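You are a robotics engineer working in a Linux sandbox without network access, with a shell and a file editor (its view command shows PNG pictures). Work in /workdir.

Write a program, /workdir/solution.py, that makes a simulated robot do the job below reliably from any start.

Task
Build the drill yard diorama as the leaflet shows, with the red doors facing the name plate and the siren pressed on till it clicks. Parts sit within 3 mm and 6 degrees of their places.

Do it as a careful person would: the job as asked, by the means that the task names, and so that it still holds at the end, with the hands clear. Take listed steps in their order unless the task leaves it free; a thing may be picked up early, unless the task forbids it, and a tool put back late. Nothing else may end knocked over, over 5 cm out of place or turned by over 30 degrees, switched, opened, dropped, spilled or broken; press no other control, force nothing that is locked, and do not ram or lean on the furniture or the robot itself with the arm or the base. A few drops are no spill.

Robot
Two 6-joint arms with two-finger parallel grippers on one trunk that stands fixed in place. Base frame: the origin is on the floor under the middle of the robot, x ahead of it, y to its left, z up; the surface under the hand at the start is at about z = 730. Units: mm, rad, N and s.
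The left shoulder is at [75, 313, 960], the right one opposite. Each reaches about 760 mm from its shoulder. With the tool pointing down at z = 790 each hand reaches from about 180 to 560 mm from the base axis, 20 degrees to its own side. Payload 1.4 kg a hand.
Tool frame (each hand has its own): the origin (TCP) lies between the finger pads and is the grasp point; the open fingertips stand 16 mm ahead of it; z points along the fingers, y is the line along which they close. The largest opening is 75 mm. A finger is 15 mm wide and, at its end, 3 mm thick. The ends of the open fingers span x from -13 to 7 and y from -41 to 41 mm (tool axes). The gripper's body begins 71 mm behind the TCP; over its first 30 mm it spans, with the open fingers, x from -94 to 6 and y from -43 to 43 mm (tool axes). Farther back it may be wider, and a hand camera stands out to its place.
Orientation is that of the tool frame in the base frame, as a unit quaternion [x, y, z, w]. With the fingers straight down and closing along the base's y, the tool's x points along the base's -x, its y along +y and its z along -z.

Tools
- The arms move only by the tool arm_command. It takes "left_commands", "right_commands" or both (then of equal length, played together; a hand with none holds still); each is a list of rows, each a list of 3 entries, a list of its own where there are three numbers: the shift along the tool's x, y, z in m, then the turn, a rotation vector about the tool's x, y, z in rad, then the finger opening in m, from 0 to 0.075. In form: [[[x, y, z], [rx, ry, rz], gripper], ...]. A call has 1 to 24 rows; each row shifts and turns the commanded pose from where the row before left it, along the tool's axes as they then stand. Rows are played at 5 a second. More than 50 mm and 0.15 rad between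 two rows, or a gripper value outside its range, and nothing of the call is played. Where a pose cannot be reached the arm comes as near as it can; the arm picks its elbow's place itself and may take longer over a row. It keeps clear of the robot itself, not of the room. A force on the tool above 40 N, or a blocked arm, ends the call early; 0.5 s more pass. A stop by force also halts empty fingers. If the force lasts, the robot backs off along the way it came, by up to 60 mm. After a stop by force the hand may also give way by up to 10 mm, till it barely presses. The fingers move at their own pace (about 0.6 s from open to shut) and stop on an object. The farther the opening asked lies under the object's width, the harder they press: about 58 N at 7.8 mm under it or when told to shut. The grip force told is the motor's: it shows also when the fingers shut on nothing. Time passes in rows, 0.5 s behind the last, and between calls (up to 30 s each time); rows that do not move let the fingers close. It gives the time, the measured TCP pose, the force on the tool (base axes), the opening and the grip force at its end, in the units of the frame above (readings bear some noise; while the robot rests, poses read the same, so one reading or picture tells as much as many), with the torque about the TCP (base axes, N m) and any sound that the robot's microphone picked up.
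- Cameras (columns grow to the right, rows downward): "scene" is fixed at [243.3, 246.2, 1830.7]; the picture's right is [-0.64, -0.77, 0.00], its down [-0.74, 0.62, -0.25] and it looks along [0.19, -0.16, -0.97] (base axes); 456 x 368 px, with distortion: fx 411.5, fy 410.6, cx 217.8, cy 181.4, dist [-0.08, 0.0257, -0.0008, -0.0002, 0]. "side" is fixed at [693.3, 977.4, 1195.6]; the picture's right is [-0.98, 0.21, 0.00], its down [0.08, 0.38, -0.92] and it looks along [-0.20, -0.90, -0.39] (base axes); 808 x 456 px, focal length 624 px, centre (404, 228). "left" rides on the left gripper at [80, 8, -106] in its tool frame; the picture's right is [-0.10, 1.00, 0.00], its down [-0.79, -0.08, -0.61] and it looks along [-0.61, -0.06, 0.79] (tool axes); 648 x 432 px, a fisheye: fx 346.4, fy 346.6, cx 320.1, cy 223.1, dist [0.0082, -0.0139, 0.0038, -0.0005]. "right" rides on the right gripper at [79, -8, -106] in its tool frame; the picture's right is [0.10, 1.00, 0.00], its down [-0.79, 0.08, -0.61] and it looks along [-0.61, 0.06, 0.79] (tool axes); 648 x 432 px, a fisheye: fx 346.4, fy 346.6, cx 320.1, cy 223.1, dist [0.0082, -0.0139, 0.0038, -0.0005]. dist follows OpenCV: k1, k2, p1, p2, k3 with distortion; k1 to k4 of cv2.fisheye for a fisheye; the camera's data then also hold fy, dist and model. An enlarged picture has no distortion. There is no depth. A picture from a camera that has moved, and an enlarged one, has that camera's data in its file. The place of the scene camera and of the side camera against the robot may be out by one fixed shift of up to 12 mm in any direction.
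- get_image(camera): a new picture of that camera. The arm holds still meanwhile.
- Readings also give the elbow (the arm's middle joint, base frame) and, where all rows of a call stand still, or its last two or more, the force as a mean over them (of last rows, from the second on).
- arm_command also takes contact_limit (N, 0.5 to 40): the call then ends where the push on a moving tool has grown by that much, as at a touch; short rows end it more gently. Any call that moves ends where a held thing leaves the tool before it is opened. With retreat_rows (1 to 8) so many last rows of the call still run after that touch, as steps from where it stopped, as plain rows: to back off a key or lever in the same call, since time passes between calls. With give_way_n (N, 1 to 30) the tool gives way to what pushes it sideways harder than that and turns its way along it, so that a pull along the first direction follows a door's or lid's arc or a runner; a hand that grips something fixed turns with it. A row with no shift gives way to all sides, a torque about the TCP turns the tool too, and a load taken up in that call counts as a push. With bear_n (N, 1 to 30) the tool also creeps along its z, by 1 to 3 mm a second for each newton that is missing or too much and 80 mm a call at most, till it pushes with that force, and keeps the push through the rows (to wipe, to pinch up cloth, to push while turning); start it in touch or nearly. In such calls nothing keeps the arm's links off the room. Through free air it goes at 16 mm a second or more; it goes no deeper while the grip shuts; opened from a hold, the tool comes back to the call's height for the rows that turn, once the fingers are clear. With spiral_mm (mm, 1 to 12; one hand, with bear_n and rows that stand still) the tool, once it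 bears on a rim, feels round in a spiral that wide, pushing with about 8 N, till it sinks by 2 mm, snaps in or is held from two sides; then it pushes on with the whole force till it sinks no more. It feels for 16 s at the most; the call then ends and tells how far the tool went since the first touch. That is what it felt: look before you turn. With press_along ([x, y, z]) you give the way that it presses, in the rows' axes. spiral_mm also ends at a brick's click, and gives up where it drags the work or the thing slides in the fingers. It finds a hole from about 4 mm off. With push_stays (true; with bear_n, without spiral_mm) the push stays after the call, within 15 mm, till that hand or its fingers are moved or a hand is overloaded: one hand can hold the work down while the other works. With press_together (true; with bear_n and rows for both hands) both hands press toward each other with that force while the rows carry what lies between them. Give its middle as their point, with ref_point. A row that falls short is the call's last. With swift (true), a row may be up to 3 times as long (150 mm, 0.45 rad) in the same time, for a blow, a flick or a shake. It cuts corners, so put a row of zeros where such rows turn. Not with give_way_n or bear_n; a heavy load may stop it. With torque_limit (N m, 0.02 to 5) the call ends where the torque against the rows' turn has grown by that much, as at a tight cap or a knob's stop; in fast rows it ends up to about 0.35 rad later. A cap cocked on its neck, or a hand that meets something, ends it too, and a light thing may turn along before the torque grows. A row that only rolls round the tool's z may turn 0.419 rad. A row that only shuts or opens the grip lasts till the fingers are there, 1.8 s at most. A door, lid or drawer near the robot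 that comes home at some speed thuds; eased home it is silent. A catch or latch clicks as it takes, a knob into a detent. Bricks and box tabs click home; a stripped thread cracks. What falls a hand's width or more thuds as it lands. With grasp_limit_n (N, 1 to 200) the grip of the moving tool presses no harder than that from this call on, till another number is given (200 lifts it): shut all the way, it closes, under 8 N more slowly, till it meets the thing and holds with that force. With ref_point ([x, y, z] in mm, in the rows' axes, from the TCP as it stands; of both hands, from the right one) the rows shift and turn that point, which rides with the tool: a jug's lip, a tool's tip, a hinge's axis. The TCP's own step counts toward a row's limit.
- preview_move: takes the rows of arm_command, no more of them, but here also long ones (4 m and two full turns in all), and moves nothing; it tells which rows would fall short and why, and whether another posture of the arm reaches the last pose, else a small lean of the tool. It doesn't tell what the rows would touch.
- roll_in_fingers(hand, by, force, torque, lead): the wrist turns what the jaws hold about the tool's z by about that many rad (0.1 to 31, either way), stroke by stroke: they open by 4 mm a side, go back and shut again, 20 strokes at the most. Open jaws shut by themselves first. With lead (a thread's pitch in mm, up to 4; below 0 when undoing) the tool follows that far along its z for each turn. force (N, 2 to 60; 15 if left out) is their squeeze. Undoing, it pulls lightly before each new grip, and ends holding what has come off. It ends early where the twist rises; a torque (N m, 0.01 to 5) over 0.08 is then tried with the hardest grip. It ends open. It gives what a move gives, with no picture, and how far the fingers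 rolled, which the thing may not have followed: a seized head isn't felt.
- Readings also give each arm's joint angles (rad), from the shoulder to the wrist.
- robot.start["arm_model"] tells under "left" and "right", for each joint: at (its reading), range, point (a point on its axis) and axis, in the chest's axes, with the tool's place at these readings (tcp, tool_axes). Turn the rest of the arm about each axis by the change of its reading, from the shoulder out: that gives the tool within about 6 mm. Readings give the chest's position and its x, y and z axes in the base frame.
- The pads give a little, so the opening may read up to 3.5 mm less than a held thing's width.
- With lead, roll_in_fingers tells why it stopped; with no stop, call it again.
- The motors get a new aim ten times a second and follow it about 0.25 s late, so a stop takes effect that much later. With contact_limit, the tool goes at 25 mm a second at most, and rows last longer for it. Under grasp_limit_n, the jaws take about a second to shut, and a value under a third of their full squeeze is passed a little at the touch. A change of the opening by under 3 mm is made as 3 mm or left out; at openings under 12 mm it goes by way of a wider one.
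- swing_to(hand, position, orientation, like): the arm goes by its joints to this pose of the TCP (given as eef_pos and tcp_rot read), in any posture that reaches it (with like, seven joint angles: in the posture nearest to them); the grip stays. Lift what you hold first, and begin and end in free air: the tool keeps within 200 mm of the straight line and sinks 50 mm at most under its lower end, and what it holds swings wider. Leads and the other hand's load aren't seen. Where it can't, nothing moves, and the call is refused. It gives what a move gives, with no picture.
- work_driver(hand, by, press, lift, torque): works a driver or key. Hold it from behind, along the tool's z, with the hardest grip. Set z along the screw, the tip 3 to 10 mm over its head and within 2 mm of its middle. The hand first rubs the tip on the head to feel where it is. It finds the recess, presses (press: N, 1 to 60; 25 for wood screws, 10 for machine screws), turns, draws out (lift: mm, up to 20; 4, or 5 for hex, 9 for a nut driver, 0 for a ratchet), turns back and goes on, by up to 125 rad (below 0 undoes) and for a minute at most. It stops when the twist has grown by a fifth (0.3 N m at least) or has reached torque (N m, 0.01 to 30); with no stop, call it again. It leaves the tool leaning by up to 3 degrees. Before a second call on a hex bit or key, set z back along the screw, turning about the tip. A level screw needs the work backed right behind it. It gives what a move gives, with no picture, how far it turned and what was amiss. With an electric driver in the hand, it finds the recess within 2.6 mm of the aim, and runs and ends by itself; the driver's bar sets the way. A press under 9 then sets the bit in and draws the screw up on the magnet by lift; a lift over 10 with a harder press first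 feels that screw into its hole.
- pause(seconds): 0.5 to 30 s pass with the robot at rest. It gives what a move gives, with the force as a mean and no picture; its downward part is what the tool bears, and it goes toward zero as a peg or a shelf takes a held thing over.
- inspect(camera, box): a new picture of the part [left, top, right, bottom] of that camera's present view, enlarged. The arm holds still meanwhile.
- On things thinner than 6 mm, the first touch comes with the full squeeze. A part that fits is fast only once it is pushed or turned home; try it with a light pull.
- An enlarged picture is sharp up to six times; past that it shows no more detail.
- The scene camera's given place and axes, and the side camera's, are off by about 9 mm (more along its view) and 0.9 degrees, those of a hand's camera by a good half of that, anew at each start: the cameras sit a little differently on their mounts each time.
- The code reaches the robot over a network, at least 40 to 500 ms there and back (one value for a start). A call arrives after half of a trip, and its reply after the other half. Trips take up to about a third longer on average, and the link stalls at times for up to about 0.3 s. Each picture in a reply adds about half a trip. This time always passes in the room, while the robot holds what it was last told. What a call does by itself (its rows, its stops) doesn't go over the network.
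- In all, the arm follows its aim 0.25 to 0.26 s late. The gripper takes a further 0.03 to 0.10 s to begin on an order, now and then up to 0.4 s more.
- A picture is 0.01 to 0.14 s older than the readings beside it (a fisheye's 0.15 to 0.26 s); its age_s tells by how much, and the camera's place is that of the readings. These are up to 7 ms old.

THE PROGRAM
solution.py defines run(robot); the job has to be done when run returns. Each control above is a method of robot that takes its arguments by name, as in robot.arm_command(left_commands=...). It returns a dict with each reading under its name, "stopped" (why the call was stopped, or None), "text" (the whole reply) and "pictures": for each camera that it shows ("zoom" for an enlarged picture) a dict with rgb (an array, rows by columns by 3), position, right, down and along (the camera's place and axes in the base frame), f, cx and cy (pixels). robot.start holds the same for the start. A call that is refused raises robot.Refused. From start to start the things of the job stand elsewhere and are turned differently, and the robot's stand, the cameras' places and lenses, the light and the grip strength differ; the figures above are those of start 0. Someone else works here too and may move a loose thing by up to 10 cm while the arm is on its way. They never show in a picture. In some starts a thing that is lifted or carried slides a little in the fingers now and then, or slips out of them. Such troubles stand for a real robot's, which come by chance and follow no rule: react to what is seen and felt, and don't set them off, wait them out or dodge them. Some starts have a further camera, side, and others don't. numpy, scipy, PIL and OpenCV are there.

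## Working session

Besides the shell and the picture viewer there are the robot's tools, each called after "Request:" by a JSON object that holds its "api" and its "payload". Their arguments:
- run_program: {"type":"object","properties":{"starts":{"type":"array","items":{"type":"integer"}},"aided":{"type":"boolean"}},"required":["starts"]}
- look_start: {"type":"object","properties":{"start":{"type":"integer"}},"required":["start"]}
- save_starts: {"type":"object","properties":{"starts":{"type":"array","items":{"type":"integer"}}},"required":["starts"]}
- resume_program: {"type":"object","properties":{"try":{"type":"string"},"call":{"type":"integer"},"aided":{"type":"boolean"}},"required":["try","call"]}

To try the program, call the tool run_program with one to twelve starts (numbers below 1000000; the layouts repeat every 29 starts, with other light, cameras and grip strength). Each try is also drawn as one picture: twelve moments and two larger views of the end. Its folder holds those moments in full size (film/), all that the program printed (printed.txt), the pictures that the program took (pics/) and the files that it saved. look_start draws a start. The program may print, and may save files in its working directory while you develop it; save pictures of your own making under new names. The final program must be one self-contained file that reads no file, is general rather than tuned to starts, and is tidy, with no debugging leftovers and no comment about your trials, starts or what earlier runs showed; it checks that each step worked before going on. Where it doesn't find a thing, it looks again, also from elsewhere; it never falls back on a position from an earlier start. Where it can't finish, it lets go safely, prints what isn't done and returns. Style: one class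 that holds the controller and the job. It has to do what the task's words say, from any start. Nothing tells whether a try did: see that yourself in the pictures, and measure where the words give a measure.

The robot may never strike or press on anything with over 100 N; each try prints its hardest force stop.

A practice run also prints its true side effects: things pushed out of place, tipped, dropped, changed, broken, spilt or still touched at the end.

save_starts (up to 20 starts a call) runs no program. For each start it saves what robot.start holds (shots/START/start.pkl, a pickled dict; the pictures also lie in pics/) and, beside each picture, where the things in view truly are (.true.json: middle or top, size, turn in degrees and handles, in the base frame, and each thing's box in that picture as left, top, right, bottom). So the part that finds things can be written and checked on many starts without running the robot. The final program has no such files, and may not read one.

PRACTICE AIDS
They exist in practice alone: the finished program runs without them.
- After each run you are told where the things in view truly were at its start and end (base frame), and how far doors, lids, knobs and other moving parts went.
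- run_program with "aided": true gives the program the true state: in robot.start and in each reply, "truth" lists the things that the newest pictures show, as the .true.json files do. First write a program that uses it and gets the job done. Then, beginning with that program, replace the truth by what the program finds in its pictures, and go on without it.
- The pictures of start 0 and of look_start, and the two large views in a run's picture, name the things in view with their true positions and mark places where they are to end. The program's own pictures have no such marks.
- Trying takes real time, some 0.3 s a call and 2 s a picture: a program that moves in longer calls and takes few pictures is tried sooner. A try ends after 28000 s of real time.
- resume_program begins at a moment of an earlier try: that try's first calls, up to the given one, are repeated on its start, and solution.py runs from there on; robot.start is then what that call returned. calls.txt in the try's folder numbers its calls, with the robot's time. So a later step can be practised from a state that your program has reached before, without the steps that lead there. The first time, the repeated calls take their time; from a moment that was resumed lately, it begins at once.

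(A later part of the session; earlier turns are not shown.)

```bash
cd /workdir; cat src/b_shapes.py src/b_things.py
```

```text
# ---------------------------------------------------------------- shapes (mm)

BRICK, TILE, CREAM, DOOR = (146, 83, 62), (138, 73, 57), (218, 207, 190), (150, 46, 40)
PANE, SLATE, ROAD, PAVING = (57, 57, 54), (79, 81, 86), (100, 100, 101), (184, 177, 163)
WOOD, PINE, YELLOW, WHITE = (90, 63, 41), (178, 146, 98), (200, 165, 75), (225, 220, 205)
BLUE, RED, GREEN, BAND = (56, 88, 135), (180, 48, 43), (55, 82, 62), (175, 155, 135)
GREY, CLOTH, IRON, GLASS = (143, 143, 136), (95, 118, 99), (68, 69, 72), (220, 205, 152)
STONE, BRASS, PAPER, CARBON = (170, 160, 143), (150, 115, 45), (220, 210, 195), (52, 52, 52)
SCARLET = (220, 52, 45)


def solid(points, colour, top=None, hole=False):
    """A convex piece: its planes with their colours, and its edges with the normals beside them."""
    points = np.asarray(points, float)
    hull = ConvexHull(points)
    _, first, face = np.unique(hull.equations.round(4) + 0.0, axis=0, return_index=True, return_inverse=True)
    planes = hull.equations[first]
    edges = [(*np.intersect1d(hull.simplices[i], hull.simplices[j]), face[i], face[j])
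             for i, row in enumerate(hull.neighbors) for j in row if face[i] < face[j]]
    a, b, left, right = np.array(edges).T
    colours = np.where(planes[:, 2:3] * (-1 if hole else 1) > 0.99, top or colour, colour)
    return Bag(points=points, planes=planes, colours=colours, hole=hole, ends=(a, b),
               edges=np.stack([points[a], points[b], planes[left, :3], planes[right, :3]], 1))


def loft(levels, colour, centre=(0, 0), **more):
    """A piece with rectangular cross sections: (z, half length, half width) each."""
    return solid([(centre[0] + i * x, centre[1] + j * y, z)
                  for z, x, y in levels for i in (-1, 1) for j in (-1, 1)], colour, **more)


def box(xs, ys, zs, colour, **more):
    return solid(list(itertools.product(xs, ys, zs)), colour, **more)


def lathe(levels, colour, centre=(0, 0), sides=24, **more):
    """A round piece: (z, radius) each."""
    angles = np.arange(sides) * 2 * np.pi / sides
    return solid([(centre[0] + r * np.cos(a), centre[1] + r * np.sin(a), z)
                  for z, r in levels for a in angles], colour, **more)


def shape(pieces):
    """Pieces joined into one thing; those marked as holes are cut out of the others."""
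    counts = [len(p.planes) for p in pieces]
    points = np.vstack([p.points for p in pieces])
    edges = np.vstack([p.edges for p in pieces])
    hole = np.array([p.hole for p in pieces])
    return Bag(planes=np.vstack([p.planes for p in pieces]), colours=np.vstack([p.colours for p in pieces]),
               starts=np.cumsum([0] + counts[:-1]), owner=np.repeat(np.arange(len(pieces)), counts),
               hole=hole, edges=edges, sharp=(edges[:, 2] * edges[:, 3]).sum(1) < 0.88,
               hollow=np.repeat(hole, [len(p.edges) for p in pieces]),
               low=points.min(0), high=points.max(0), pieces=pieces)


# ---------------------------------------------------------------- the kit (mm)
# Each thing's origin is the middle of its underside; doors and name plate face its -y.

TABLE_Z, BOARD_HEIGHT, BASE_HEIGHT, PLUG_HEIGHT = 730, 9, 14, 8
TOWER_SITE, HOUSE_SITE, BUTT_SITE = (-72, 24), (28, 26), (104, 34)
POST_SITES, HOLDER_SITES = ((-108, -46), (108, -46)), ((320, 30), (320, 90))
PINCH = np.array([0.5, 0, 13])  # the spot between the fingertips, in the tool's frame
GAZE = unit(PINCH - (80, 0, -106))  # the way from the hand's camera to that spot
DOWN = pose(np.diag([-1.0, 1, -1]))
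FINGER = ((16, -6, 0, 2.8), (-9, -29, 0.8, 7.2), (-30, -48, 2, 16), (-50, -80, 4.3, 24.4), (-74, -100, 4.3, 24.4))
FINGER_FRONT = 6.5  # with FINGER's z, x of the back edge, inner and outer face


def plug(z, x, y, centre=(0, 0)):
    return loft([(z, x, y), (z + PLUG_HEIGHT - 2, x, y), (z + PLUG_HEIGHT, x - 2, y - 2)], CREAM, centre)


def recess(x, y):
    return loft([(0, x, y), (PLUG_HEIGHT, x, y)], BRICK, hole=True)


def walls(x, y, z):
    return [loft([(0, x, y), (z - 4, x, y)], BRICK), loft([(z - 4, x, y), (z, x, y)], BAND),
            loft([(z - 1, x - 0.7, y - 0.7), (z + 0.05, x - 0.7, y - 0.7)], TILE),
            plug(z, x - 6.3, y - 6.3), recess(x - 5.8, y - 5.8)]


def framed(face, depth, xs, zs, colour):
    """A window or door leaf in its frame, on the wall that lies so many quarter turns from the front."""
    def sheet(rim, proud, paint):
        corners = itertools.product((xs[0] + rim, xs[1] - rim), (1 - depth, -depth - proud),
                                    (zs[0] and zs[0] + rim, zs[1] - rim))
        return solid(at(spin(Z, face * np.pi / 2), list(corners)), paint)
    return [sheet(0, 0.05, CREAM), sheet(1.3, 0.1, colour)]


def doors(depth, middle, half, height):
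    return [piece for xs in ((-half, 0.7), (-0.7, half))
            for piece in framed(0, depth, np.add(xs, middle), (0, height), DOOR)]


def base_pieces():
    z = BASE_HEIGHT
    pieces = [loft([(0, 130, 70), (z - 0.1, 130, 70)], WOOD), box((-42, 42), (-70.2, -69), (1.5, 11), BRASS),
              box((-128.7, 128.7), (-7.4, 68.7), (z - 1, z), PAVING),
              box((-128.7, 128.7), (-68.7, -7.4), (z - 1, z), ROAD),
              plug(z, 21.7, 21.7, TOWER_SITE), plug(z, 39.7, 19.7, HOUSE_SITE),
              lathe([(z, 19), (z + 8, 19)], CREAM, BUTT_SITE),
              lathe([(z + 0.01, 15.7), (z + 8, 15.7)], PAVING, BUTT_SITE, hole=True)]
    for site in POST_SITES:
        pieces += [lathe([(z, 10.9), (z + 3, 10.9)], CREAM, site), lathe([(5, 7.4), (z + 3, 7.4)], PANE, site, hole=True)]
    pieces += [box((x - 0.7, x + 0.7), (-63.5, -10.8), (z - 1, z + 0.05), WHITE) for x in (-13, 28.1, 69.2)]
    pieces += [solid([(x + dx + side, y, h) for dx, y in ((0, -13.5), (10, -40.3))
                      for side in (-0.7, 0.7) for h in (z - 1, z + 0.05)], YELLOW)
               for x in -92.8 + 9.1 * np.arange(6)]
    return pieces


@functools.cache
def fingers(opening):
    """A gripper's two fingers and its body, in the tool's frame."""
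    pieces = [solid([(x, side * (opening / 2 + y), z) for z, back, *faces in pair
                     for x in (back, FINGER_FRONT) for y in faces], CARBON)
              for side in (-1, 1) for pair in zip(FINGER, FINGER[1:])]
    form = shape(pieces + [box((-90, FINGER_FRONT), (-43, 43), (-90, -55), CARBON)])
    level = form.edges[:, :2, 2]
    form.edges, form.sharp, form.hollow = (
        values[(level.max(1) > -50) & ((level[:, 0] != level[:, 1]) | (level[:, 0] == FINGER[0][0]))]
        for values in (form.edges, form.sharp, form.hollow))
    return form


def kind(name, pieces, blocks=None, turns=1, key=None, rests=(), width=None, spots=(), sides=(0,), slants=(0, 0)):
    """A sort of thing.

    blocks are boxes (two corners each) that enclose it, turns is its symmetry about z and key the colour
    that gives it away. rests are its ways to lie other than upright, as an axis and degrees. The fingers
    take it across its width at the spots (x, z and perhaps a roll about x), from the sides (degrees about z),
    and at need askew by up to the slants (degrees about z and x).
    """
    form = shape(pieces)
    blocks = np.array(blocks or [(form.low, form.high)], float)
    corners = np.vstack([piece.points for piece in pieces])
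    rests = [spin(axis, degrees * DEG) for axis, degrees in ((Z, 0), *rests)]
    rests = [shift(0, 0, -at(rest, corners)[:, 2].min()) @ rest for rest in rests]
    counts = np.ceil((blocks[:, 1] - blocks[:, 0]) / 20).astype(int) + 1
    skin = [point for (low, high), count in zip(blocks, counts) if width
            for point in itertools.product(*map(np.linspace, low, high, count))]
    return Bag(name=name, form=form, blocks=blocks, middle=(form.low + form.high) / 2, corners=corners,
               radius=norm(form.high - form.low) / 2, skin=np.array(skin), key=key, rests=rests,
               turns=spin(Z, np.arange(turns) * 2 * np.pi / turns), round=turns == ROUND,
               width=width, spots=spots, sides=sides, slants=slants, grasps=None)


def storey(name, trim, turns):
    return kind(name, walls(28, 28, 50) + trim, [((-28, -28, 0), (28, 28, 50)), ((-22, -22, 50), (22, 22, 58))],
                turns, BRICK, [(X, 90), (X, 180)] + [(X, -90), (Y, 90), (Y, -90)] * (turns == 1), 56,
                [(0, 26), (0, 38)], range(0, 360 // turns, 90), (26, 18))


ROUND = 24
STOREY = storey("storey", [], 4)
GROUND = storey("ground storey", doors(28, 0, 12.5, 39.3), 1)
WINDOW = storey("window storey", [p for k in range(4) for p in framed(k, 28, (-10.4, 10.4), (13.7, 38.7), PANE)], 4)
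HOUSE_TRIM = [p for k in (1, 3) for p in framed(k, 46, (-9.4, 9.4), (16, 35.2), PANE)]
HOUSE_TRAITS = dict(blocks=[((-46, -26, 0), (46, 26, 48)), ((-40, -20, 48), (40, 20, 56))], key=BRICK, width=52,
                    rests=[(X, 90), (X, -90), (Y, 90), (Y, -90), (X, 180)],
                    spots=[(x, z) for x in (-36, -18, 0, 18, 36) for z in (24, 36)]
                    + [(x, 38, roll) for x in (-18, 18) for roll in (-90, 90)], slants=(26, 18))
SHELL = kind("pump house", walls(46, 26, 48) + HOUSE_TRIM, turns=2, **HOUSE_TRAITS)
HOUSE = kind("pump house", walls(46, 26, 48) + HOUSE_TRIM + doors(26, -21, 16, 37) + doors(26, 21, 16, 37),
             sides=(0, 180), **HOUSE_TRAITS)
ROOF = kind("roof", [loft([(0, 49, 29), (9.6, 49, 29)], STONE), loft([(9.6, 49, 29), (25.8, 49, 0.2)], SLATE),
                     loft([(24.5, 49, 1.3), (26.6, 49, 1.3)], TILE), recess(40.2, 20.2)],
            [((-49, -29, 0), (49, 29, 10)), ((-49, -22, 10), (49, 22, 18)), ((-49, -9, 18), (49, 9, 27))],
            2, SLATE, [(X, 150), (Y, 90)], 58, [(x, z) for x in (-32, -16, 0, 16, 32) for z in (5, 6.5, 8)],
            slants=(26, 24))
DECK = kind("roof deck", [loft([(0, 29, 29), (12, 29, 29)], STONE), recess(22.2, 22.2),
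                          lathe([(12, 6.9), (24.7, 6.9)], IRON), lathe([(24.7, 4.6), (30, 4.6), (31, 3.4)], IRON)]
            + [box(*[(-28, 28), (y - 0.9, y + 0.9)][::order], (20.8, 22.6), YELLOW)
               for order in (1, -1) for y in (-27.3, 27.3)],
            [((-29, -29, 0), (29, 29, 23)), ((-5, -5, 23), (5, 5, 31))],
            4, STONE, [(X, 90), (X, 163)], 58, [(x, z) for x in (-14, 0, 14) for z in (5.5, 7, 9)],
            slants=(26, 0))
SIREN = kind("siren", [lathe([(0, 9.5), (13.4, 9.5)], SCARLET), lathe([(13.4, 10.4), (16.4, 5.8), (17.8, 1)], RED),
                       lathe([(0, 4.8), (7.5, 4.8)], DOOR, hole=True)],
             turns=ROUND, key=RED, rests=[(X, 85), (X, 153)], width=20,
             spots=[(0, 5.5), (0, 7), (0, 9), (0, 11), (-3, 10), (3, 10)])
SLOTTED_SIREN = shape(SIREN.form.pieces + [solid(at(T, list(itertools.product((8.5, 9.6), (-0.6, 0.6), (4.2, 11.1)))), PANE)
                                           for T in SIREN.turns[::2]])
BUTT = kind("water butt", [lathe([(0, 13.3), (1.7, 15), (34.4, 15), (36.6, 9.5), (38, 1)], BLUE)]
            + [lathe([(z - 0.6, 15.3), (z + 0.6, 15.3)], IRON) for z in (13.5, 27.9)],
            turns=ROUND, key=BLUE, rests=[(X, 90)], width=30, spots=[(0, 19), (0, 25)])
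POST = kind("lantern post", [lathe([(0, 7), (29, 7), (35.2, 2.2)], GREEN, sides=16),
                             lathe([(30, 2.2), (79.1, 2.2)], GREEN, sides=16),
                             lathe([(79.1, 3.7), (90, 6.7)], GLASS, sides=16),
                             lathe([(90, 7.5), (96.3, 1.5), (97, 1)], GREEN, sides=16)],
            turns=ROUND, key=GREEN, rests=[(X, 90)], width=14, spots=[(0, 21), (0, 24), (-2.7, 21), (2.7, 21)])
BASE = kind("base", base_pieces(), [((-130, -70, 0), (130, 70, 14.5)), ((-94, 2, 14), (123, 53, 22))])
BOARD = kind("board", [loft([(0, 380, 160), (BOARD_HEIGHT, 380, 160)], PINE, top=GREY),
                       loft([(BOARD_HEIGHT, 15, 50), (BOARD_HEIGHT + 10, 15, 50)], PINE, (320, 60))],
             [((-380, -160, -20), (380, 160, BOARD_HEIGHT)), ((305, 10, 0), (335, 110, BOARD_HEIGHT + 10))])
TABLE = kind("table", [box((-700, 545), (-260, 560), (-20, 0), CLOTH)],
             [((-700, -300, -100), (600, 600, 0)), ((545, -700, 0), (800, 600, 900))])
LEAFLET = kind("leaflet", [box((-210, 210), (0, 307), (-2, 0), PAPER)])
LEAFLET_SITE = shift(0, 233, 0) @ spin(X, 60 * DEG)  # about where it leans, in the board's frame
TRUNK = kind("trunk", [box((-100, 135), (-390, 390), (800, 905), CARBON)])
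GUARD = kind("zone that the arms' controller shuns", [box((-100, 166), (-430, 430), (760, 885), CARBON)])
PARKED_HAND = kind("parked hand", [box((-120, 110), (-70, 70), (-280, 16), CARBON)])

# The leaflet's steps: the part, the step that it stands on (or the base), its place there,
# how deep it goes in, and from how far aside it is still guided in.
STEPS = ((BUTT, None, (*BUTT_SITE, BASE_HEIGHT), 8, 2.4),
         (HOUSE, None, (*HOUSE_SITE, BASE_HEIGHT), 8, 2.2),
         (ROOF, 1, (0, 0, 48), 8, 2.2),
         (GROUND, None, (*TOWER_SITE, BASE_HEIGHT), 8, 2.2),
         (WINDOW, 3, (0, 0, 50), 8, 2.2),
         (WINDOW, 4, (0, 0, 50), 8, 2.2),
         (DECK, 5, (0, 0, 50), 8, 2.2),
         (SIREN, 6, (0, 0, 23.5), 7.5, 1.4),
         (POST, None, (*POST_SITES[0], 5), 12, 1.4),
         (POST, None, (*POST_SITES[1], 5), 12, 1.4))


def alike(sort, T, near):
    """Of the poses in which a part looks as it does at T, the one turned most like the pose near."""
    M, pitch = inv(T) @ near, 2 * np.pi / len(sort.turns)
    yaw = np.arctan2(M[1, 0] - M[0, 1], M[0, 0] + M[1, 1])
    return T @ spin(Z, yaw if sort.round else round(yaw / pitch) * pitch)


def misfit(sort, T, seat):
    """How far a part lies beside a seat and above it (mm), and how far it is turned from it (degrees)."""
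    twist = twist_between(alike(sort, seat, T), T)
    return norm(twist[:2]), twist[2], norm(twist[3:]) / DEG


def sits(sort, T, seat):
    """Whether a part is in a seat, which its height tells best. The siren may stand loosely on its pin."""
    aside, above, askew = misfit(sort, T, seat)
    if sort is SIREN:
        return aside < 4 and -5 < above < 6 and askew < 20
    return abs(above) < 4 and (aside < 6 and askew < 8 if sort.round else aside < 2.6 and askew < 4.5)
```

```bash
cd /workdir; cat src/c_vision.py
```

```text
# ---------------------------------------------------------------- pictures

def view_of(picture):
    """A picture with its camera; T is the camera's pose: right, down, along and place."""
    axes = np.array([picture["right"], picture["down"], picture["along"]], float).T
    return Bag(rgb=picture["rgb"], T=pose(Rotation.from_matrix(axes).as_matrix(), picture["position"]),
               f=np.array([picture["f"], picture.get("fy", picture["f"])]),
               c=np.array([picture["cx"], picture["cy"]]) - 0.5,
               model=picture.get("model"), dist=picture.get("dist"), blurred={}, cast=np.zeros(3))


def bend(view, r):
    """How far from the picture's middle, in focal lengths, a ray of slope r lands."""
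    k = view.dist
    if view.model == "fisheye":
        t = np.arctan(r)
        return t * (1 + t**2 * (k[0] + t**2 * (k[1] + t**2 * (k[2] + t**2 * k[3]))))
    if view.model == "radial":
        return r * (1 + k[0] * r**2 + k[1] * r**4)
    return r


def project(view, points):
    p = (np.asarray(points, float) - view.T[:3, 3]) @ view.T[:3, :3]
    slope = p[..., :2] / np.maximum(p[..., 2:], 1e-3)
    r = norm(slope)[..., None] + 1e-9
    return slope / r * bend(view, r) * view.f + view.c


def rays_through(view, pixels):
    flat = (np.asarray(pixels, float) - view.c) / view.f
    slopes = np.tan(np.linspace(0, 1.4, 400))
    r = np.interp(norm(flat), bend(view, slopes), slopes)[..., None]
    return unit(np.concatenate([unit(flat) * r, np.ones_like(r)], -1)) @ view.T[:3, :3].T


def inside(view, pixels, margin=0):
    size = np.array(view.rgb.shape[1::-1])
    return ((pixels >= margin) & (pixels <= size - 1 - margin)).all(-1)


def sample(view, pixels, step=1.0):
    """The picture's colours at a table of pixels, smoothed to suit their spacing."""
    level = int(round(2 * np.log2(max(step, 1))))
    if level not in view.blurred:
        view.blurred[level] = cv2.GaussianBlur(view.rgb.astype(np.float32), (0, 0), 0.55 * 2 ** (level / 2))
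    return cv2.remap(view.blurred[level], pixels.astype(np.float32), None, cv2.INTER_LINEAR,
                     borderMode=cv2.BORDER_REPLICATE)


def cast(things, eye, rays):
    """For rays from one point: how far each goes, the shaded colour it meets and that thing's number."""
    depth = np.full(len(rays), np.inf)
    colour = np.full((len(rays), 3), 140.0)
    which = np.full(len(rays), -1)
    for number, (form, T) in enumerate(things):
        origin, local = at(inv(T), eye), rays @ T[:3, :3] + 1e-9
        low, high = (form.low - origin) / local, (form.high - origin) / local
        enter, leave = np.minimum(low, high).max(1), np.maximum(low, high).min(1)
        near = np.flatnonzero((enter <= leave) & (leave > 0) & (enter < depth))
        if not len(near):
            continue
        slant = (form.planes[:, :3] @ local[near].T).astype(np.float32)
        reach = -(form.planes @ np.r_[origin, 1]).astype(np.float32)[:, None] / slant
        enter = np.maximum.reduceat(np.where(slant < 0, reach, -np.inf), form.starts)
        leave = np.minimum.reduceat(np.where(slant > 0, reach, np.inf), form.starts)
        first = enter[~form.hole]
        for start, end in zip(enter[form.hole], leave[form.hole]):
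            first = np.where((start < first + 0.05) & (first < end), end, first)
        first = np.where((first < leave[~form.hole]) & (first > 0), first, np.inf)
        piece, first = np.flatnonzero(~form.hole)[first.argmin(0)], first.min(0)
        hit = first < depth[near]
        own = (form.owner[:, None] == piece[hit]) | form.hole[form.owner, None]
        plane = ((reach[:, hit] == first[hit]) & own).argmax(0)
        up = form.planes[plane, :3] @ T[2, :3] * np.where(form.hole[form.owner[plane]], -1, 1)
        depth[near[hit]], which[near[hit]] = first[hit], number
        colour[near[hit]] = form.colours[plane] * (0.72 + 0.28 * up)[:, None]
    return depth, colour, which


def edge_points(view, things, others, step, most):
    """Points on the things' visible edges, with the colours expected across each."""
    eye = view.T[:3, 3]
    ends = []
    for form, T in things:
        facing = np.einsum("eij,ej->ei", form.edges[:, 2:], at(inv(T), eye) - form.edges[:, 0]) > 0
        shown = form.sharp & (facing.any(1) | form.hollow) | (facing[:, 0] != facing[:, 1]) & ~form.hollow
        ends.append(at(T, form.edges[shown, :2].reshape(-1, 3)).reshape(-1, 2, 3))
    a, b = np.vstack(ends).transpose(1, 0, 2)
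    length = norm(unit(a - eye) - unit(b - eye)) * view.f[0]
    total = np.cumsum(length)
    spacing = max(2 * step, total[-1] / (6 * most))
    marks = np.arange(0.5, total[-1] / spacing) * spacing
    edge = np.minimum(np.searchsorted(total, marks), len(a) - 1)
    points = b[edge] + (a - b)[edge] * ((total[edge] - marks) / length[edge])[:, None]
    keep = np.flatnonzero(inside(view, project(view, points), 3 * step))
    distance = norm(points[keep] - eye)
    for forms, give in ((things, 0.25), (others, 3)):
        shown = cast(forms, eye, unit(points[keep] - eye))[0] > distance - give
        keep, distance = keep[shown], distance[shown]
    length, keep = len(keep) * spacing, keep[np.linspace(0, len(keep) - 1, min(len(keep), most)).astype(int)]
    points, tangent = points[keep], unit(b - a)[edge[keep]]
    normal = unit(np.cross(points - eye, tangent))
    pitch = norm(points - eye) * step / view.f[0]
    across = points[:, None] + (normal * pitch[:, None])[:, None] * np.arange(-2.5, 3)[:, None]
    rays = unit(across.reshape(-1, 3) - eye)
    (depth, colours, _), (behind, background, _) = cast(things, eye, rays), cast(others, eye, rays)
    colours = np.where((depth < behind + 3)[:, None], colours, background).reshape(-1, 6, 3)
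    return Bag(points=points, tangent=tangent, normal=normal, pitch=pitch, colours=colours, length=length)


OPPONENT = np.array([[0.33, 0.33, 0.33], [2.7, -2.7, 0], [1.25, 1.25, -2.5]], np.float32).T


def edge_likeness(view, e, step, reach):
    """How well the picture matches each expected edge, for shifts of -reach to reach steps across it."""
    pixel = project(view, e.points)
    across = project(view, e.points + e.normal * e.pitch[:, None]) - pixel
    along = unit(project(view, e.points + e.tangent * 0.1) - pixel) * 1.5 * step
    line = pixel[:, None] + across[:, None] * np.arange(-reach - 3.5, reach + 4)[:, None]
    seen = sum(sample(view, line + along[:, None] * k, step) for k in (-1, 0, 1)) / 3
    window = np.lib.stride_tricks.sliding_window_view
    level = window(seen.mean(2), 8, 1).mean(2) + 12
    seen = window(np.diff(seen, axis=1) @ OPPONENT, 7, 1)
    steps = np.pad(np.diff(e.colours, axis=1) @ OPPONENT, ((0, 0), (2, 2), (0, 0)))
    wanted = 0.3 * steps[:, :-2] + 0.4 * steps[:, 1:-1] + 0.3 * steps[:, 2:]
    wanted = (wanted / (e.colours.mean((1, 2)) + 12)[:, None, None]).transpose(0, 2, 1)
    strength = (wanted**2).sum((1, 2))
    match = np.einsum("nsck,nck->ns", seen, wanted) / level
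    energy = np.einsum("nsck,nsck->ns", seen, seen) / level**2
    likeness = np.maximum(2 * match / (strength[:, None] + energy + 0.001), 0) ** 2
    return likeness * inside(view, line[:, 4:-3]), strength / (strength + 0.01)


DRAWS = np.random.default_rng(0).normal(size=(3000, 6)) * np.linspace(0, 1.4, 3000)[:, None] ** 0.3


def settle(likeness, weight, slopes, rest, pull, twist, width):
    """From a first twist on, draw the edges to the likeliest shifts nearby. Returns twist and information."""
    shifts = np.arange(likeness.shape[1]) - likeness.shape[1] // 2
    for width in np.geomspace(max(width, 1.0), 0.9, 7):
        near = likeness * np.exp(-0.5 * ((shifts - (slopes @ twist)[:, None]) / width) ** 2)
        mass = near.sum(1) + 1e-9
        goal = slopes @ twist + 1.5 * (near @ shifts / mass - slopes @ twist)
        trust = weight * near.max(1) ** 2 / (near.max(1) + 0.1)
        trust *= min(1, 60 / (trust.sum() + 1e-9)) / (0.45 * width) ** 2
        information = slopes.T @ (slopes * trust[:, None])
        twist = np.linalg.solve(information + pull, slopes.T @ (trust * goal) + pull @ rest)
    return twist, information


def fit(view, things, others, pivot, prior, most=260):
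    """Move the things as one, within the prior covariance, till their edges match the picture.

    Returns the motion, its twist about the pivot, the picture's information on that twist,
    how much edge is in view, the share of it that matches (0 to 1) and the length of that in pixels.
    """
    pull = np.linalg.inv(prior)
    motion, twist, doubt = np.eye(4), np.zeros(6), prior
    result = Bag(motion=motion, twist=twist, information=np.zeros((6, 6)), edges=0.0, match=0.0, support=0.0)
    scale = view.f[0] / np.mean([norm(T[:3, 3] - view.T[:3, 3]) for _, T in things])
    size = max(np.sort(form.high - form.low)[1] for form, _ in things) * scale
    finest = max(1.0, min(scale / 4, size / 30))
    step = finest
    for stage in range(3):
        moved = [(form, motion @ T) for form, T in things]
        centre = pivot + twist[:3]
        if stage == 0:
            lever = norm(things[0][1][:3, 3] - pivot) + size / scale / 2
            doubt_px = scale * np.sqrt(max(np.diag(prior)[:3]) + max(np.diag(prior)[3:]) * lever**2)
            step = np.clip(doubt_px / 5, finest, max(size / 22, finest))
        else:
            step = max(finest, step / 2.2) if stage == 1 else finest
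        e = edge_points(view, moved, others, step, most if stage else most * 2 // 3)
        if len(e.points) < 8:
            return result
        slopes = np.c_[e.normal, np.cross(e.points - centre, e.normal)] / e.pitch[:, None]
        sway = np.sqrt(np.einsum("ni,ij,nj->n", slopes, doubt, slopes))
        reach = int(np.clip(2.5 * sway.max(), 6, 45))
        likeness, weight = edge_likeness(view, e, step, reach)
        firsts, width = [np.zeros(6)], 2.0 if stage == 1 else 1.3
        if stage == 0 and sway.mean() > 1.2:
            width = np.clip(sway.mean() / 4, 1.2, 3)
            soft = cv2.GaussianBlur(likeness.astype(np.float32), (int(4 * width) | 1, 1), width * 0.8)
            soft = np.pad(soft * weight[:, None].astype(np.float32), ((0, 0), (1, 1)))
            draws = DRAWS @ np.linalg.cholesky(prior).T
            column = np.clip((slopes @ draws.T + reach + 1.5).astype(np.int32), 0, 2 * reach + 2)
            firsts = draws[np.argsort(-np.take_along_axis(soft, column, 1).sum(0))[:6]]
        best = None
        for first in firsts:
            change, information = settle(likeness, weight, slopes, -twist, pull, first, width)
            column = np.clip(slopes @ change + reach, 0, 2 * reach)
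            close = np.exp(-0.5 * ((np.arange(2 * reach + 1) - column[:, None]) / 1.2) ** 2)
            match = weight @ (likeness * close).max(1) / (weight.sum() + 1e-9)
            merit = match - 0.004 * (twist + change) @ pull @ (twist + change)
            if best is None or merit > best[0]:
                best = merit, match, change, information
        _, match, change, information = best
        motion = about(centre, change) @ motion
        twist = np.r_[at(motion, pivot) - pivot, turn_of(motion)]
        doubt = np.linalg.inv(information + pull)
    error, span = 0.12 + 0.2 / scale, np.ptp(e.points, axis=0).max()  # errors that all edges may share
    ray = unit(e.points.mean(0) - view.T[:3, 3])
    shared = spread(error, error / span / DEG)
    shared[:3, :3] += np.outer(ray, ray) * (2.5 * error * view.f[0] / scale / span) ** 2
    damping = np.linalg.inv(np.eye(6) + information @ shared)
    twist = np.linalg.solve(damping @ information + pull, damping @ (information + pull) @ twist)
    return Bag(motion=about(pivot, twist), twist=twist, information=damping @ information, edges=weight.sum(),
               match=match, support=max(match - 0.1, 0) * weight.mean() * e.length)


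def tints(rgb):
    """Brightness, red against green and yellow against blue, as logarithms."""
    return np.log(np.asarray(rgb, np.float32) + 8) @ np.array([[1 / 3, 1, 0.5], [1 / 3, -1, 0.5], [1 / 3, 0, -1]], np.float32)


TINT_SCALE = np.array([0.3, 0.14, 0.16], np.float32)


def seen_tints(view, points, grain):
    """The tints that a table of points shows, over spots of grain mm, freed of the camera's colour cast."""
    step = grain * view.f[0] / norm(points - view.T[:3, 3]).mean()
    return tints(sample(view, project(view, points), step)) - view.cast


def balance(view, things, plain):
    """Take the picture's colour cast from where it shows the thing with the number plain."""
    height, width = view.rgb.shape[:2]
    pixels = np.stack(np.meshgrid(np.linspace(5, width - 5, 28), np.linspace(5, height - 5, 24)), -1)
    _, colour, which = cast(things, view.T[:3, 3], rays_through(view, pixels).reshape(-1, 3))
    if (which == plain).sum() > 25:
        view.cast = np.median((tints(sample(view, pixels, 2)).reshape(-1, 3) - tints(colour))[which == plain], 0)


def agreement(view, sort, T, others, shade=0.25):
    """The share of a thing that is in plain view, and the share of that which has the right colours."""
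    eye = view.T[:3, 3]
    spots = at(T, sort.form.low + SPOTS * (sort.form.high - sort.form.low))
    rays = unit(spots - eye)
    depth, colour, which = cast([(sort.form, T)], eye, rays)
    own = which == 0
    shown = own & (cast(others, eye, rays)[0] > depth) & inside(view, project(view, spots))
    if shown.sum() < 12:
        return 0.0, 0.0
    wanted, seen = tints(colour[shown]), seen_tints(view, spots[None, shown], 1.5)[0]
    wanted[:, 0] += np.clip(np.median(seen[:, 0] - wanted[:, 0]), -shade, 0)  # it may lie in shade
    wanted[:, 1:] *= np.clip((seen * wanted)[:, 1:].sum() / ((wanted[:, 1:] ** 2).sum() + 1e-6), 1, 1.5)
    off = (seen - wanted) / np.hypot(TINT_SCALE, wanted * (0, 0.2, 0.2))
    return shown.sum() / own.sum(), np.exp(-(off**2).sum(1) / 8).mean()


SPOTS = np.random.default_rng(1).random((500, 3))


def level_grid(centre, half, cell):
    xs, ys = (np.arange(-(h // cell), h // cell + 1) * cell for h in np.ones(2) * half)
    return centre + np.stack([*np.meshgrid(xs, ys), np.zeros((len(ys), len(xs)))], -1)


def patches(view, sort, centre, half, known, count):
    """The likeliest places, on a level around the centre, where a sort's key colour shows outside known things."""
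    cell = np.clip(sort.radius / 25, 1.5, 5)
    grid, eye = level_grid(centre, half, cell), view.T[:3, 3]
    off = seen_tints(view, grid, 1.5)[..., None, :] - tints(np.multiply([sort.key, GREY, CLOTH], 0.95))
    sharp = norm(off / (0.3, 0.04, 0.04))
    coarse = grid[::3, ::3]
    free = cast(known, eye, unit(coarse.reshape(-1, 3) - eye))[2].reshape(coarse.shape[:2]) < 0
    free = cv2.resize(cv2.erode(free.astype(np.uint8), np.ones((3, 3))), grid.shape[1::-1])
    likeness = np.exp(-0.5 * norm(off[..., 0, :] / TINT_SCALE) ** 2) * (sharp.argmin(-1) == 0)
    likeness *= free * inside(view, project(view, grid))
    width = min(sort.radius, 1.5 * sort.form.high[0]) / cell
    heat = cv2.GaussianBlur(likeness.astype(np.float32), (0, 0), width / 2)
    peaks = np.argwhere((heat == cv2.dilate(heat, np.ones((int(width) | 1,) * 2))) & (heat > 0.008))
    return [grid[i, j] for i, j in sorted(peaks, key=lambda p: -heat[p[0], p[1]])[:count]]


def guesses(view, sort, rest, centre, half, ground, count=2):
    """The poses of a thing, lying in one way on the level of the centre, whose drawings best match the picture."""
    cell, eye = max(sort.radius / 16, 1.0), view.T[:3, 3]
    middle = at(rest, sort.middle)
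    grid = level_grid(centre + Z * middle[2], np.add(half, 1.2 * sort.radius), cell)
    seen = np.ascontiguousarray(seen_tints(view, grid, cell) / TINT_SCALE, np.float32)
    patch = level_grid(centre + Z * middle[2], 1.2 * sort.radius, cell / 2)
    size = (len(patch) + 1) // 2
    rays = unit(patch.reshape(-1, 3) - eye)
    behind = cast(ground, eye, rays)[1]
    period = 360 // len(sort.turns) if abs(rest[2, 2]) > 0.99 else 360
    found = []
    for yaw in np.arange(0, period, 15):
        T = shift(centre) @ spin(Z, yaw * DEG) @ shift(-middle[0], -middle[1], 0) @ rest
        _, colour, which = cast([(sort.form, T)], eye, rays)
        drawn = np.where(which[:, None] == 0, colour, behind).reshape(patch.shape).astype(np.float32)
        drawn = tints(cv2.GaussianBlur(drawn, (0, 0), 1.1)[::2, ::2]) / TINT_SCALE
        mask = cv2.dilate((which == 0).reshape(patch.shape[:2]).astype(np.uint8), np.ones((11, 11)))[::2, ::2]
        score = np.nan_to_num(cv2.matchTemplate(seen, drawn, cv2.TM_CCOEFF_NORMED, mask=mask), posinf=0)
        i, j = np.unravel_index(score.argmax(), score.shape)
        found.append((score[i, j], shift(grid[i + size // 2, j + size // 2] - centre - Z * middle[2]) @ T))
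    return sorted(found, key=lambda guess: -guess[0])[:count]


def mosaic(whole, parts):
    """Enlarged pictures of one camera, joined into a single one."""
    f = parts[0].f
    corners = np.array([(corner - p.c) / p.f * f for p in parts for corner in (np.zeros(2), p.rgb.shape[1::-1])])
    size = tuple(np.ptp(corners, axis=0).astype(int))
    view = Bag(T=whole.T, f=f, c=-corners.min(0), model=None, dist=None, blurred={}, cast=whole.cast)
    pixels = np.stack(np.meshgrid(*map(np.arange, size)), -1)
    view.rgb = sample(whole, project(whole, whole.T[:3, 3] + rays_through(view, pixels))).astype(np.uint8)
    for p in parts:
        warp = np.c_[np.diag(f / p.f), view.c - p.c * f / p.f]
        cv2.warpAffine(p.rgb, warp, size, view.rgb, borderMode=cv2.BORDER_TRANSPARENT)
    return view
```

```bash
cd /workdir; cat src/e_belief.py; cat src/g_look.py | head -200
```

```text
# ---------------------------------------------------------------- the job

JOINT_OFFSETS = np.array([0.8, 2, 2, 2.4, 0.8, 2.4]) * DEG  # how far a joint may lie from its reading
JOINT_PLAY = np.array([0.12, 0.12, 0.14, 0.16, 0.14, 0.25]) * DEG  # the part of that which changes with each move
PARKED = {"left": (0.6, -0.36, 2.2, 1.3, 0, -0.8), "right": (-0.1, -0.36, 2.2, 1.3, 0, -0.8)}
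CARRYING_GRIP, PRESSING_GRIP = 18, 58  # N; the hollow parts stand no hard grip
CLICKS = ("click", "snap")  # what the microphone makes of the siren's catch
SLIPS = [(drop, 0) for drop in (-5, 0, 6, 12, 18)] + [(0, swing) for swing in range(-90, 91, 12)]  # mm, degrees
TILT_DOUBT = 0.035  # rad by which the hand may lean other than planned
SEARCH = 1.4 * np.array([(0, 0), (1, 0), (-1, 0), (0, 1), (0, -1)])  # mm by which a blocked load is tried aside
HOVER = 4.5  # mm over the mouth of a seat
REGRASP = 6  # the cost of setting a part down on the way, against those of strain and of narrow gaps
WORKPLACE = (470, 270)  # half the length and width of the area around the board in which parts are sought


class Builder:
    """Builds the diorama with whichever arm suits each part.

    Arms, cameras and things are nodes, each with a pose in its parent's frame. One Kalman filter holds the
    doubt about them all, so every picture both places the things and corrects the arms' readings.
    """

    def __init__(self, robot):
        self.robot = robot
        self.nodes, self.doubt = [], np.zeros((0, 0))
        self.arms = [self.add_arm(name) for name in SIDES]
        self.scene = self.add_camera("scene", None, spread(12, 0.7))
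        self.trunk = self.add_thing(TRUNK, known=True)
        self.board = self.add_thing(BOARD)
        self.table, self.base = self.add_thing(TABLE, self.board), self.add_thing(BASE, self.board)
        self.leaflet = self.add_thing(LEAFLET)
        self.parts = [self.add_thing(sort)
                      for sort in (BUTT, SHELL, ROOF, STOREY, STOREY, STOREY, DECK, SIREN, POST, POST)]
        self.steps, self.tried = [], []
        self.surveyed = self.suspect = self.reviewed = False
        for sort, below, site, depth, play in STEPS:
            self.steps.append(Bag(sort=sort, below=None if below is None else self.steps[below], site=shift(site),
                                  depth=depth, play=play, part=None))

    # ------------------------------------------------------------ what is where

    def add_node(self, doubt, parent=None, **traits):
        slot = slice(len(self.doubt), len(self.doubt) + len(doubt))
        self.doubt = block_diag(self.doubt, doubt)
        self.nodes.append(Bag(**{"T": np.eye(4), "side": 0, "sort": None, **traits}, slot=slot, parent=parent))
        return self.nodes[-1]

    def add_arm(self, name):
        arm = self.add_node(np.diag(np.r_[JOINT_OFFSETS, JOINT_PLAY] ** 2), name=name, side=SIDES[name],
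                            errors=np.zeros(12), sag=np.zeros(6), drag=np.ones(6), opening=75.0, load=None, hold=None,
                            step=None, bias=None, misses=0, adrift=False)
        self.read(arm, self.robot.start)
        arm.command = arm.joints
        arm.camera = self.add_camera(name, arm, spread(4.6, 0.4))
        return arm

    def add_camera(self, name, arm, doubt):
        lens = view_of(self.robot.start["pictures"][name])
        T = inv(tool_at(arm.side, arm.joints)) @ lens.T if arm else lens.T
        return self.add_node(doubt, arm, name=name, lens=lens, T=T)

    def add_thing(self, sort, parent=None, known=False):
        return self.add_node(spread(0.01, 0.001), parent, sort=sort, plain=sort, known=known,
                             faces=np.zeros((4, 3)), hints=[], stops=[], sought=0, shoved=0, presses=0,
                             absent=False, clicked=False, score=0.3)

    def posture(self, arm):
        return arm.joints + arm.errors[:6] + arm.errors[6:]

    def where(self, node):
        if node.side:
            return tool_at(node.side, self.posture(node))
        return self.where(node.parent) @ node.T if node.parent else node.T

    def move_node(self, node, T, doubt, parent=None):
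        """Believe a thing to be at the pose T, with a doubt of its own given in the room's axes."""
        frame = self.where(parent) if parent else np.eye(4)
        axes = np.kron(np.eye(2), frame[:3, :3])
        node.T, node.parent, node.known = inv(frame) @ T, parent, True
        self.doubt[node.slot], self.doubt[:, node.slot] = 0, 0
        self.doubt[node.slot, node.slot] = axes.T @ doubt @ axes

    def loosen(self, node, mm, degrees):
        self.doubt[node.slot, node.slot] += spread(mm, degrees)

    def slopes(self, node, pivot):
        """How a node's pose, as a twist about the pivot, depends on all the filter's unknowns."""
        slopes = self.slopes(node.parent, pivot) if node.parent else np.zeros((6, len(self.doubt)))
        if node.side:
            slopes[:, node.slot] = np.tile(jacobian(node.side, self.posture(node), pivot), 2)
        else:
            R = self.where(node.parent)[:3, :3] if node.parent else np.eye(3)
            slopes[:, node.slot] = np.block([[R, skew(self.where(node)[:3, 3] - pivot) @ R], [0 * R, R]])
        return slopes

    def correct(self, slopes, twist, information):
        """Take in a fit whose prior was the filter's own doubt."""
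        gain = self.doubt @ slopes.T
        prior = slopes @ gain
        change = gain @ np.linalg.solve(prior, twist)
        self.doubt -= gain @ information @ np.linalg.inv(np.eye(6) + prior @ information) @ gain.T
        self.doubt = (self.doubt + self.doubt.T) / 2
        for node in self.nodes:
            if node.side:
                node.errors += change[node.slot]
                continue
            step, axis = change[node.slot], node.T[:3, 2]
            if node.sort and node.sort.round:
                step[3:] -= axis * (axis @ step[3:])
            node.T = about(node.T[:3, 3], step) @ node.T

    def things(self, *without):
        return [node for node in self.nodes if node.sort and node.known and not any(node is n for n in without)]

    def built(self, part):
        return any(part is step.part for step in self.steps)

    def covered(self, part):
        return any(other.parent is part for other in self.parts)

    def obstacles(self, *without):
        return [(thing.sort, self.where(thing)) for thing in self.things(*without)]

    def scenery(self, camera, *without):
        """All that may show in a camera's picture, as forms with poses."""
        forms = [(sort.form, T) for sort, T in self.obstacles(*without)]
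        arm = camera.parent
        return forms + [(fingers(round(arm.width)), self.where(arm))] if arm else forms

    # ------------------------------------------------------------ looking

    def picture(self, camera, points=None):
        """A new picture, enlarged on the points if there are any."""
        if points is None:
            picture = self.robot.get_image(camera=camera.name)["pictures"][camera.name]
        else:
            camera.lens.T = self.where(camera)
            pixels, size = project(camera.lens, points), np.array(camera.lens.rgb.shape[1::-1])
            half = np.minimum(max(np.ptp(pixels, axis=0).max() / 2, size[0] / 12), size / 2)
            middle = np.clip((pixels.min(0) + pixels.max(0)) / 2, half, size - half)
            picture = self.enlarged(camera, middle, half)
        view = view_of(picture)
        view.T, view.cast = self.where(camera), camera.lens.cast
        return view

    def enlarged(self, camera, middle, half):
        frame = [int(round(edge)) for edge in (*(middle - half), *(middle + half))]
        return self.robot.inspect(camera=camera.name, box=frame)["pictures"]["zoom"]

    def around(self, thing, margin):
        low, high = thing.sort.form.low - margin, thing.sort.form.high + margin
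        return at(self.where(thing), list(itertools.product(*zip(low, high))))

    def take_in(self, view, camera, node, form, others, least):
        """Fit a node's form in a picture and, if at least so much of it matches, believe the fit."""
        view.T, T = self.where(camera), self.where(node)
        pivot = T[:3, 3]
        slopes = self.slopes(node, pivot) - self.slopes(camera, pivot)
        result = fit(view, [(form, T)], others, pivot, slopes @ self.doubt @ slopes.T + spread(0.02, 0.005))
        good, node.absent = result.match >= least and result.edges >= 12, result.match < 0.13 and result.edges > 40
        if good and node.sort and node.sort.width:
            shown, colours = agreement(view, node.sort, result.motion @ T, others)
            good = shown > 0.08 and colours > 0.4
        if good:
            self.correct(slopes, result.twist, result.information)
            view.T = self.where(camera)
        return good

    def observe(self, view, camera, thing):
        others = self.scenery(camera, thing)
        good = self.take_in(view, camera, thing, thing.sort.form, others, 0.25 if thing.sort.width else 0.2)
        if good and thing.sort.width and thing.parent is self.board:
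            self.stand(thing)
        if good and thing.sort.key == BRICK:
            self.read_faces(view, thing, others)
        return good

    def look(self, camera, *subjects, points=None):
        """Take a picture and fit what it shows. Returns the picture and, for each subject, whether it is there."""
        view = self.picture(camera, points)
        return view, self.study(view, camera, *subjects)

    def take_bearings(self, view, arm):
        """Match the scene as a whole, which cannot be mistaken, in case the hand is far from where it is thought to be."""
        whole = [self.base, self.board] + [part for part in self.parts if part.known and part is not arm.load]
        forms, pivot = [(thing.sort.form, self.where(thing)) for thing in whole], self.where(self.base)[:3, 3]
        others = self.scenery(arm.camera, self.table, *whole) + [(TABLE.form, shift(0, 0, -80) @ self.where(self.table))]
        slopes, wider = self.slopes(self.base, pivot) - self.slopes(arm.camera, pivot), self.doubt.copy()
        wider[arm.slot, arm.slot] += np.diag(np.r_[JOINT_OFFSETS / 2, np.zeros(6)] ** 2)
        near, far = (fit(view, forms, others, pivot, slopes @ doubt @ slopes.T + spread(0.5, 0.1))
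                     for doubt in (self.doubt, wider))
        if far.support > 1.3 * near.support and far.match > 0.3:
            self.doubt, near = wider, far
        if near.match > 0.3 and norm(near.twist[:3]) > 4:
            self.correct(slopes, near.twist, np.zeros((6, 6)))
            view.T = self.where(arm.camera)

    def study(self, view, camera, *subjects):
        if view.model == "fisheye" and self.base.known:
            self.take_bearings(view, camera.parent)
        forms = self.scenery(camera)
        balance(view, forms, next(k for k, (form, _) in enumerate(forms) if form is BOARD.form))
        camera.lens.cast = view.cast
        seen = {}
        resting = [part for part in self.parts if part.known and not part.parent.side]
        for thing in (self.base, self.board, *subjects, *resting):
            if thing.known and id(thing) not in seen and self.in_view(view, thing):
                seen[id(thing)] = bool(self.observe(view, camera, thing))
        for part in resting[::-1]:
            if camera.parent and any(seen.values()) and seen.get(id(part)) is False and self.gone(view, camera, part):
                if self.built(part):
                    self.suspect = True
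                else:
                    self.lose(part)
                    self.search(view, camera, part.T[:3, 3], 140)
        return [seen.get(id(subject), False) for subject in subjects]

    def gone(self, view, camera, part):
        """Whether a part's place is in plain view and shows something else."""
        T = self.where(part)
        if self.covered(part) or norm(T[:3, 3] - view.T[:3, 3]) > 10 * part.sort.width + 100:
            return False
        shown, colours = agreement(view, part.sort, T, self.scenery(camera, part))
        return shown > 0.7 and (part.absent or colours < 0.25)

    def in_view(self, view, thing):
        return inside(view, project(view, self.around(thing, 0))).any() or not thing.sort.width

    def read_faces(self, view, part, others):
        """Weigh each wall in view as bare, with a window or with doors, by how red it is."""
        T, eye = self.where(part), view.T[:3, 3]
        half = part.sort.form.high[:2].round()
        across = (-5.5, 5.5) if part.plain is STOREY else (-28, -14, 14, 28)
        for face in (0, 1, 2, 3) if part.plain is STOREY else (0, 2):
            wall = T @ spin(Z, face * np.pi / 2) @ shift(0, -half[1 - face % 2], 0)
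            spots = at(wall, [(x + dx, -0.2, z) for x in across for dx in (-2, 0, 2) for z in range(19, 34, 2)])
            rays, distance = unit(spots - eye), norm(spots - eye)
            facing = (rays @ wall[:3, 1]).mean()
            shown = (cast(others, eye, rays)[0] > distance) & inside(view, project(view, spots), 2)
            if facing > 0.17 and shown.mean() > 0.45:
                red = np.median(seen_tints(view, spots[None, shown], 0.5)[0, :, 1])
                weight = min(1, facing * 25 * view.f[0] / distance.mean() / 14) ** 2
                part.faces[face] += weight * ((np.clip(red, 0.1, 0.9) - np.array([0.51, 0.1, 0.9])) / 0.13).clip(-3, 3) ** 2
        self.identify(part)

    def identify(self, part):
        """Tell a storey's sort, or the side of the doors, if the walls seen so far leave no doubt."""
        bare, window, door = part.faces.T
        if part.plain is SHELL:
            options = [(door[k] + bare[2 - k], HOUSE, k) for k in (0, 2)]
        elif part.plain is STOREY:
            options = [(bare.sum() - bare[k] + door[k], GROUND, k) for k in range(4)] + [(window.sum(), WINDOW, 0)]
        else:
            return
        (least, sort, face), second = sorted(options, key=lambda option: option[0])[:2]
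        if second[0] - least > 6:
            part.sort, part.T = sort, part.T @ spin(Z, face * np.pi / 2)
            part.faces = np.roll(part.faces, -face, 0)

    def vantages(self, arm, target, distances):
        """Free postures that have a point in the hand camera's view, and what each costs."""
        poses = [shift(target) @ spin(Z, yaw * DEG) @ spin(Y, -lean * DEG) @ DOWN @ shift(aside, 0, -distance)
                 for yaw in range(-165, 180, 15) for lean in (-15, 0, 15, 30) for aside in (0, 70) for distance in distances]
        postures = joints_for(arm.side, np.array(poses))
        costs = strain(postures - self.offsets(arm))
        postures, costs = postures[costs < 1], costs[costs < 1]
        free = self.gaps(arm, postures, hand_balls(75, 75), self.obstacles()) > 38
        return postures[free], costs[free] + 0.1 * np.abs(postures[free] - self.posture(arm)).max(1)

    def walk_round(self, part):
        """Look at the walls of a part that have not been seen yet."""
        T = self.where(part)
        middle, options = at(T, part.sort.middle), []
        normals = np.array([(T @ spin(Z, face * np.pi / 2))[:3, 1] for face in range(4)])
        unseen = np.exp(-np.ptp(part.faces, axis=1) / 4) * ((1, 1, 1, 1) if part.sort is STOREY else (1, 0, 1, 0))
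        for arm in self.arms:
            postures, costs = self.vantages(arm, middle, (110, 170))
            eyes = at(tool_at(arm.side, postures), arm.camera.T[:3, 3])
            facing = unit(middle - 28 * normals - eyes[:, None])[..., None, :] @ normals[..., None]
            clear = np.array([cast(self.scenery(self.scene, part), middle, unit(eye - middle)[None])[2][0] < 0 for eye in eyes])
            gains = np.clip((facing[..., 0, 0] - 0.17) / 0.25, 0, 1) @ unseen * clear
            options += [(gain - 0.3 * cost + 0.05 * np.random.random(), arm, posture)
                        for gain, cost, posture in zip(gains, costs, postures)]
        if not options:
            raise RuntimeError(f"no hand gets near the {part.sort.name}")
        _, arm, posture = max(options, key=lambda option: option[0])
        self.travel(arm, posture, 75)
        self.check(arm, part)

    def check(self, arm, part):
        """Look closely at a loose part, and write it off if it is not there."""
        self.loosen(part, 3, 4)
        believed = self.where(part)
        there = self.look(arm.camera, part)[1][0]
        if part.known and (part.sort is BUTT or part.sort is SIREN):
            there |= self.reconsider(arm.camera, part)
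        if not there:
            if close(believed, self.where(part), 8, 8):
                self.lose(part)
            raise RuntimeError(f"the {part.sort.name} is not where it was")

    def reconsider(self, camera, part):
        """A small round part looks much the same however it lies, so try all its ways in an enlarged picture."""
        view, sort, T = self.picture(camera, self.around(part, 18)), part.sort, self.where(part)
        ways = [way for rest in sort.rests
                for _, way in guesses(view, sort, rest, self.level_at(at(T, sort.middle)), 8, self.ground())]
        ways += [way @ about(sort.middle, np.r_[0, 0, 0, np.pi * X]) for way in (T, *ways) if abs(way[2, 2]) < 0.5]
        others = self.scenery(camera, part)
        best = max((self.rate(view, sort, way, others) for way in ways), key=lambda guess: guess.merit)
        if best.merit > 1.05 * self.rate(view, sort, T, others).merit and best.T[:3, 2] @ T[:3, 2] < 0.9:
            self.move_node(part, best.T, spread(2, 3), self.board)
        return self.observe(view, camera, part)

    def stand(self, part):
        """Take in that a loose part which is about in one of its rests, and all over one level, lies flat on it."""
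        T, sort = self.where(part), part.sort
        middle, levels = at(T, sort.middle), [self.level_at(corner)[2] for corner in self.around(part, 3)]
        ups = np.array([rest @ sort.turns for rest in sort.rests])[..., 2, :3].reshape(-1, 3) @ T[:3, :3].T
        miss = np.r_[0, 0, 0, np.cross(ups[ups[:, 2].argmax()], self.where(self.board)[:3, 2])]
        miss[2] = np.mean(levels) - at(about(middle, miss) @ T, sort.corners)[:, 2].min()
        socketed = sort is POST and T[2, 2] > 0.9
        if np.ptp(levels) < 1.5 and abs(miss[2]) < 12 and ups[:, 2].max() > 0.98 and not socketed:
            slopes = self.slopes(part, middle) - self.slopes(self.board, middle)
            information = np.linalg.inv(spread((100, 100, 0.6), (1, 1, 100)))
            pull = np.linalg.inv(slopes @ self.doubt @ slopes.T)
            self.correct(slopes, np.linalg.solve(information + pull, information @ miss), information)

    def lose(self, part):
        falls = np.array([shift(0, 0, -drop) for drop in range(0, 400, 2)]) @ self.where(part)
```

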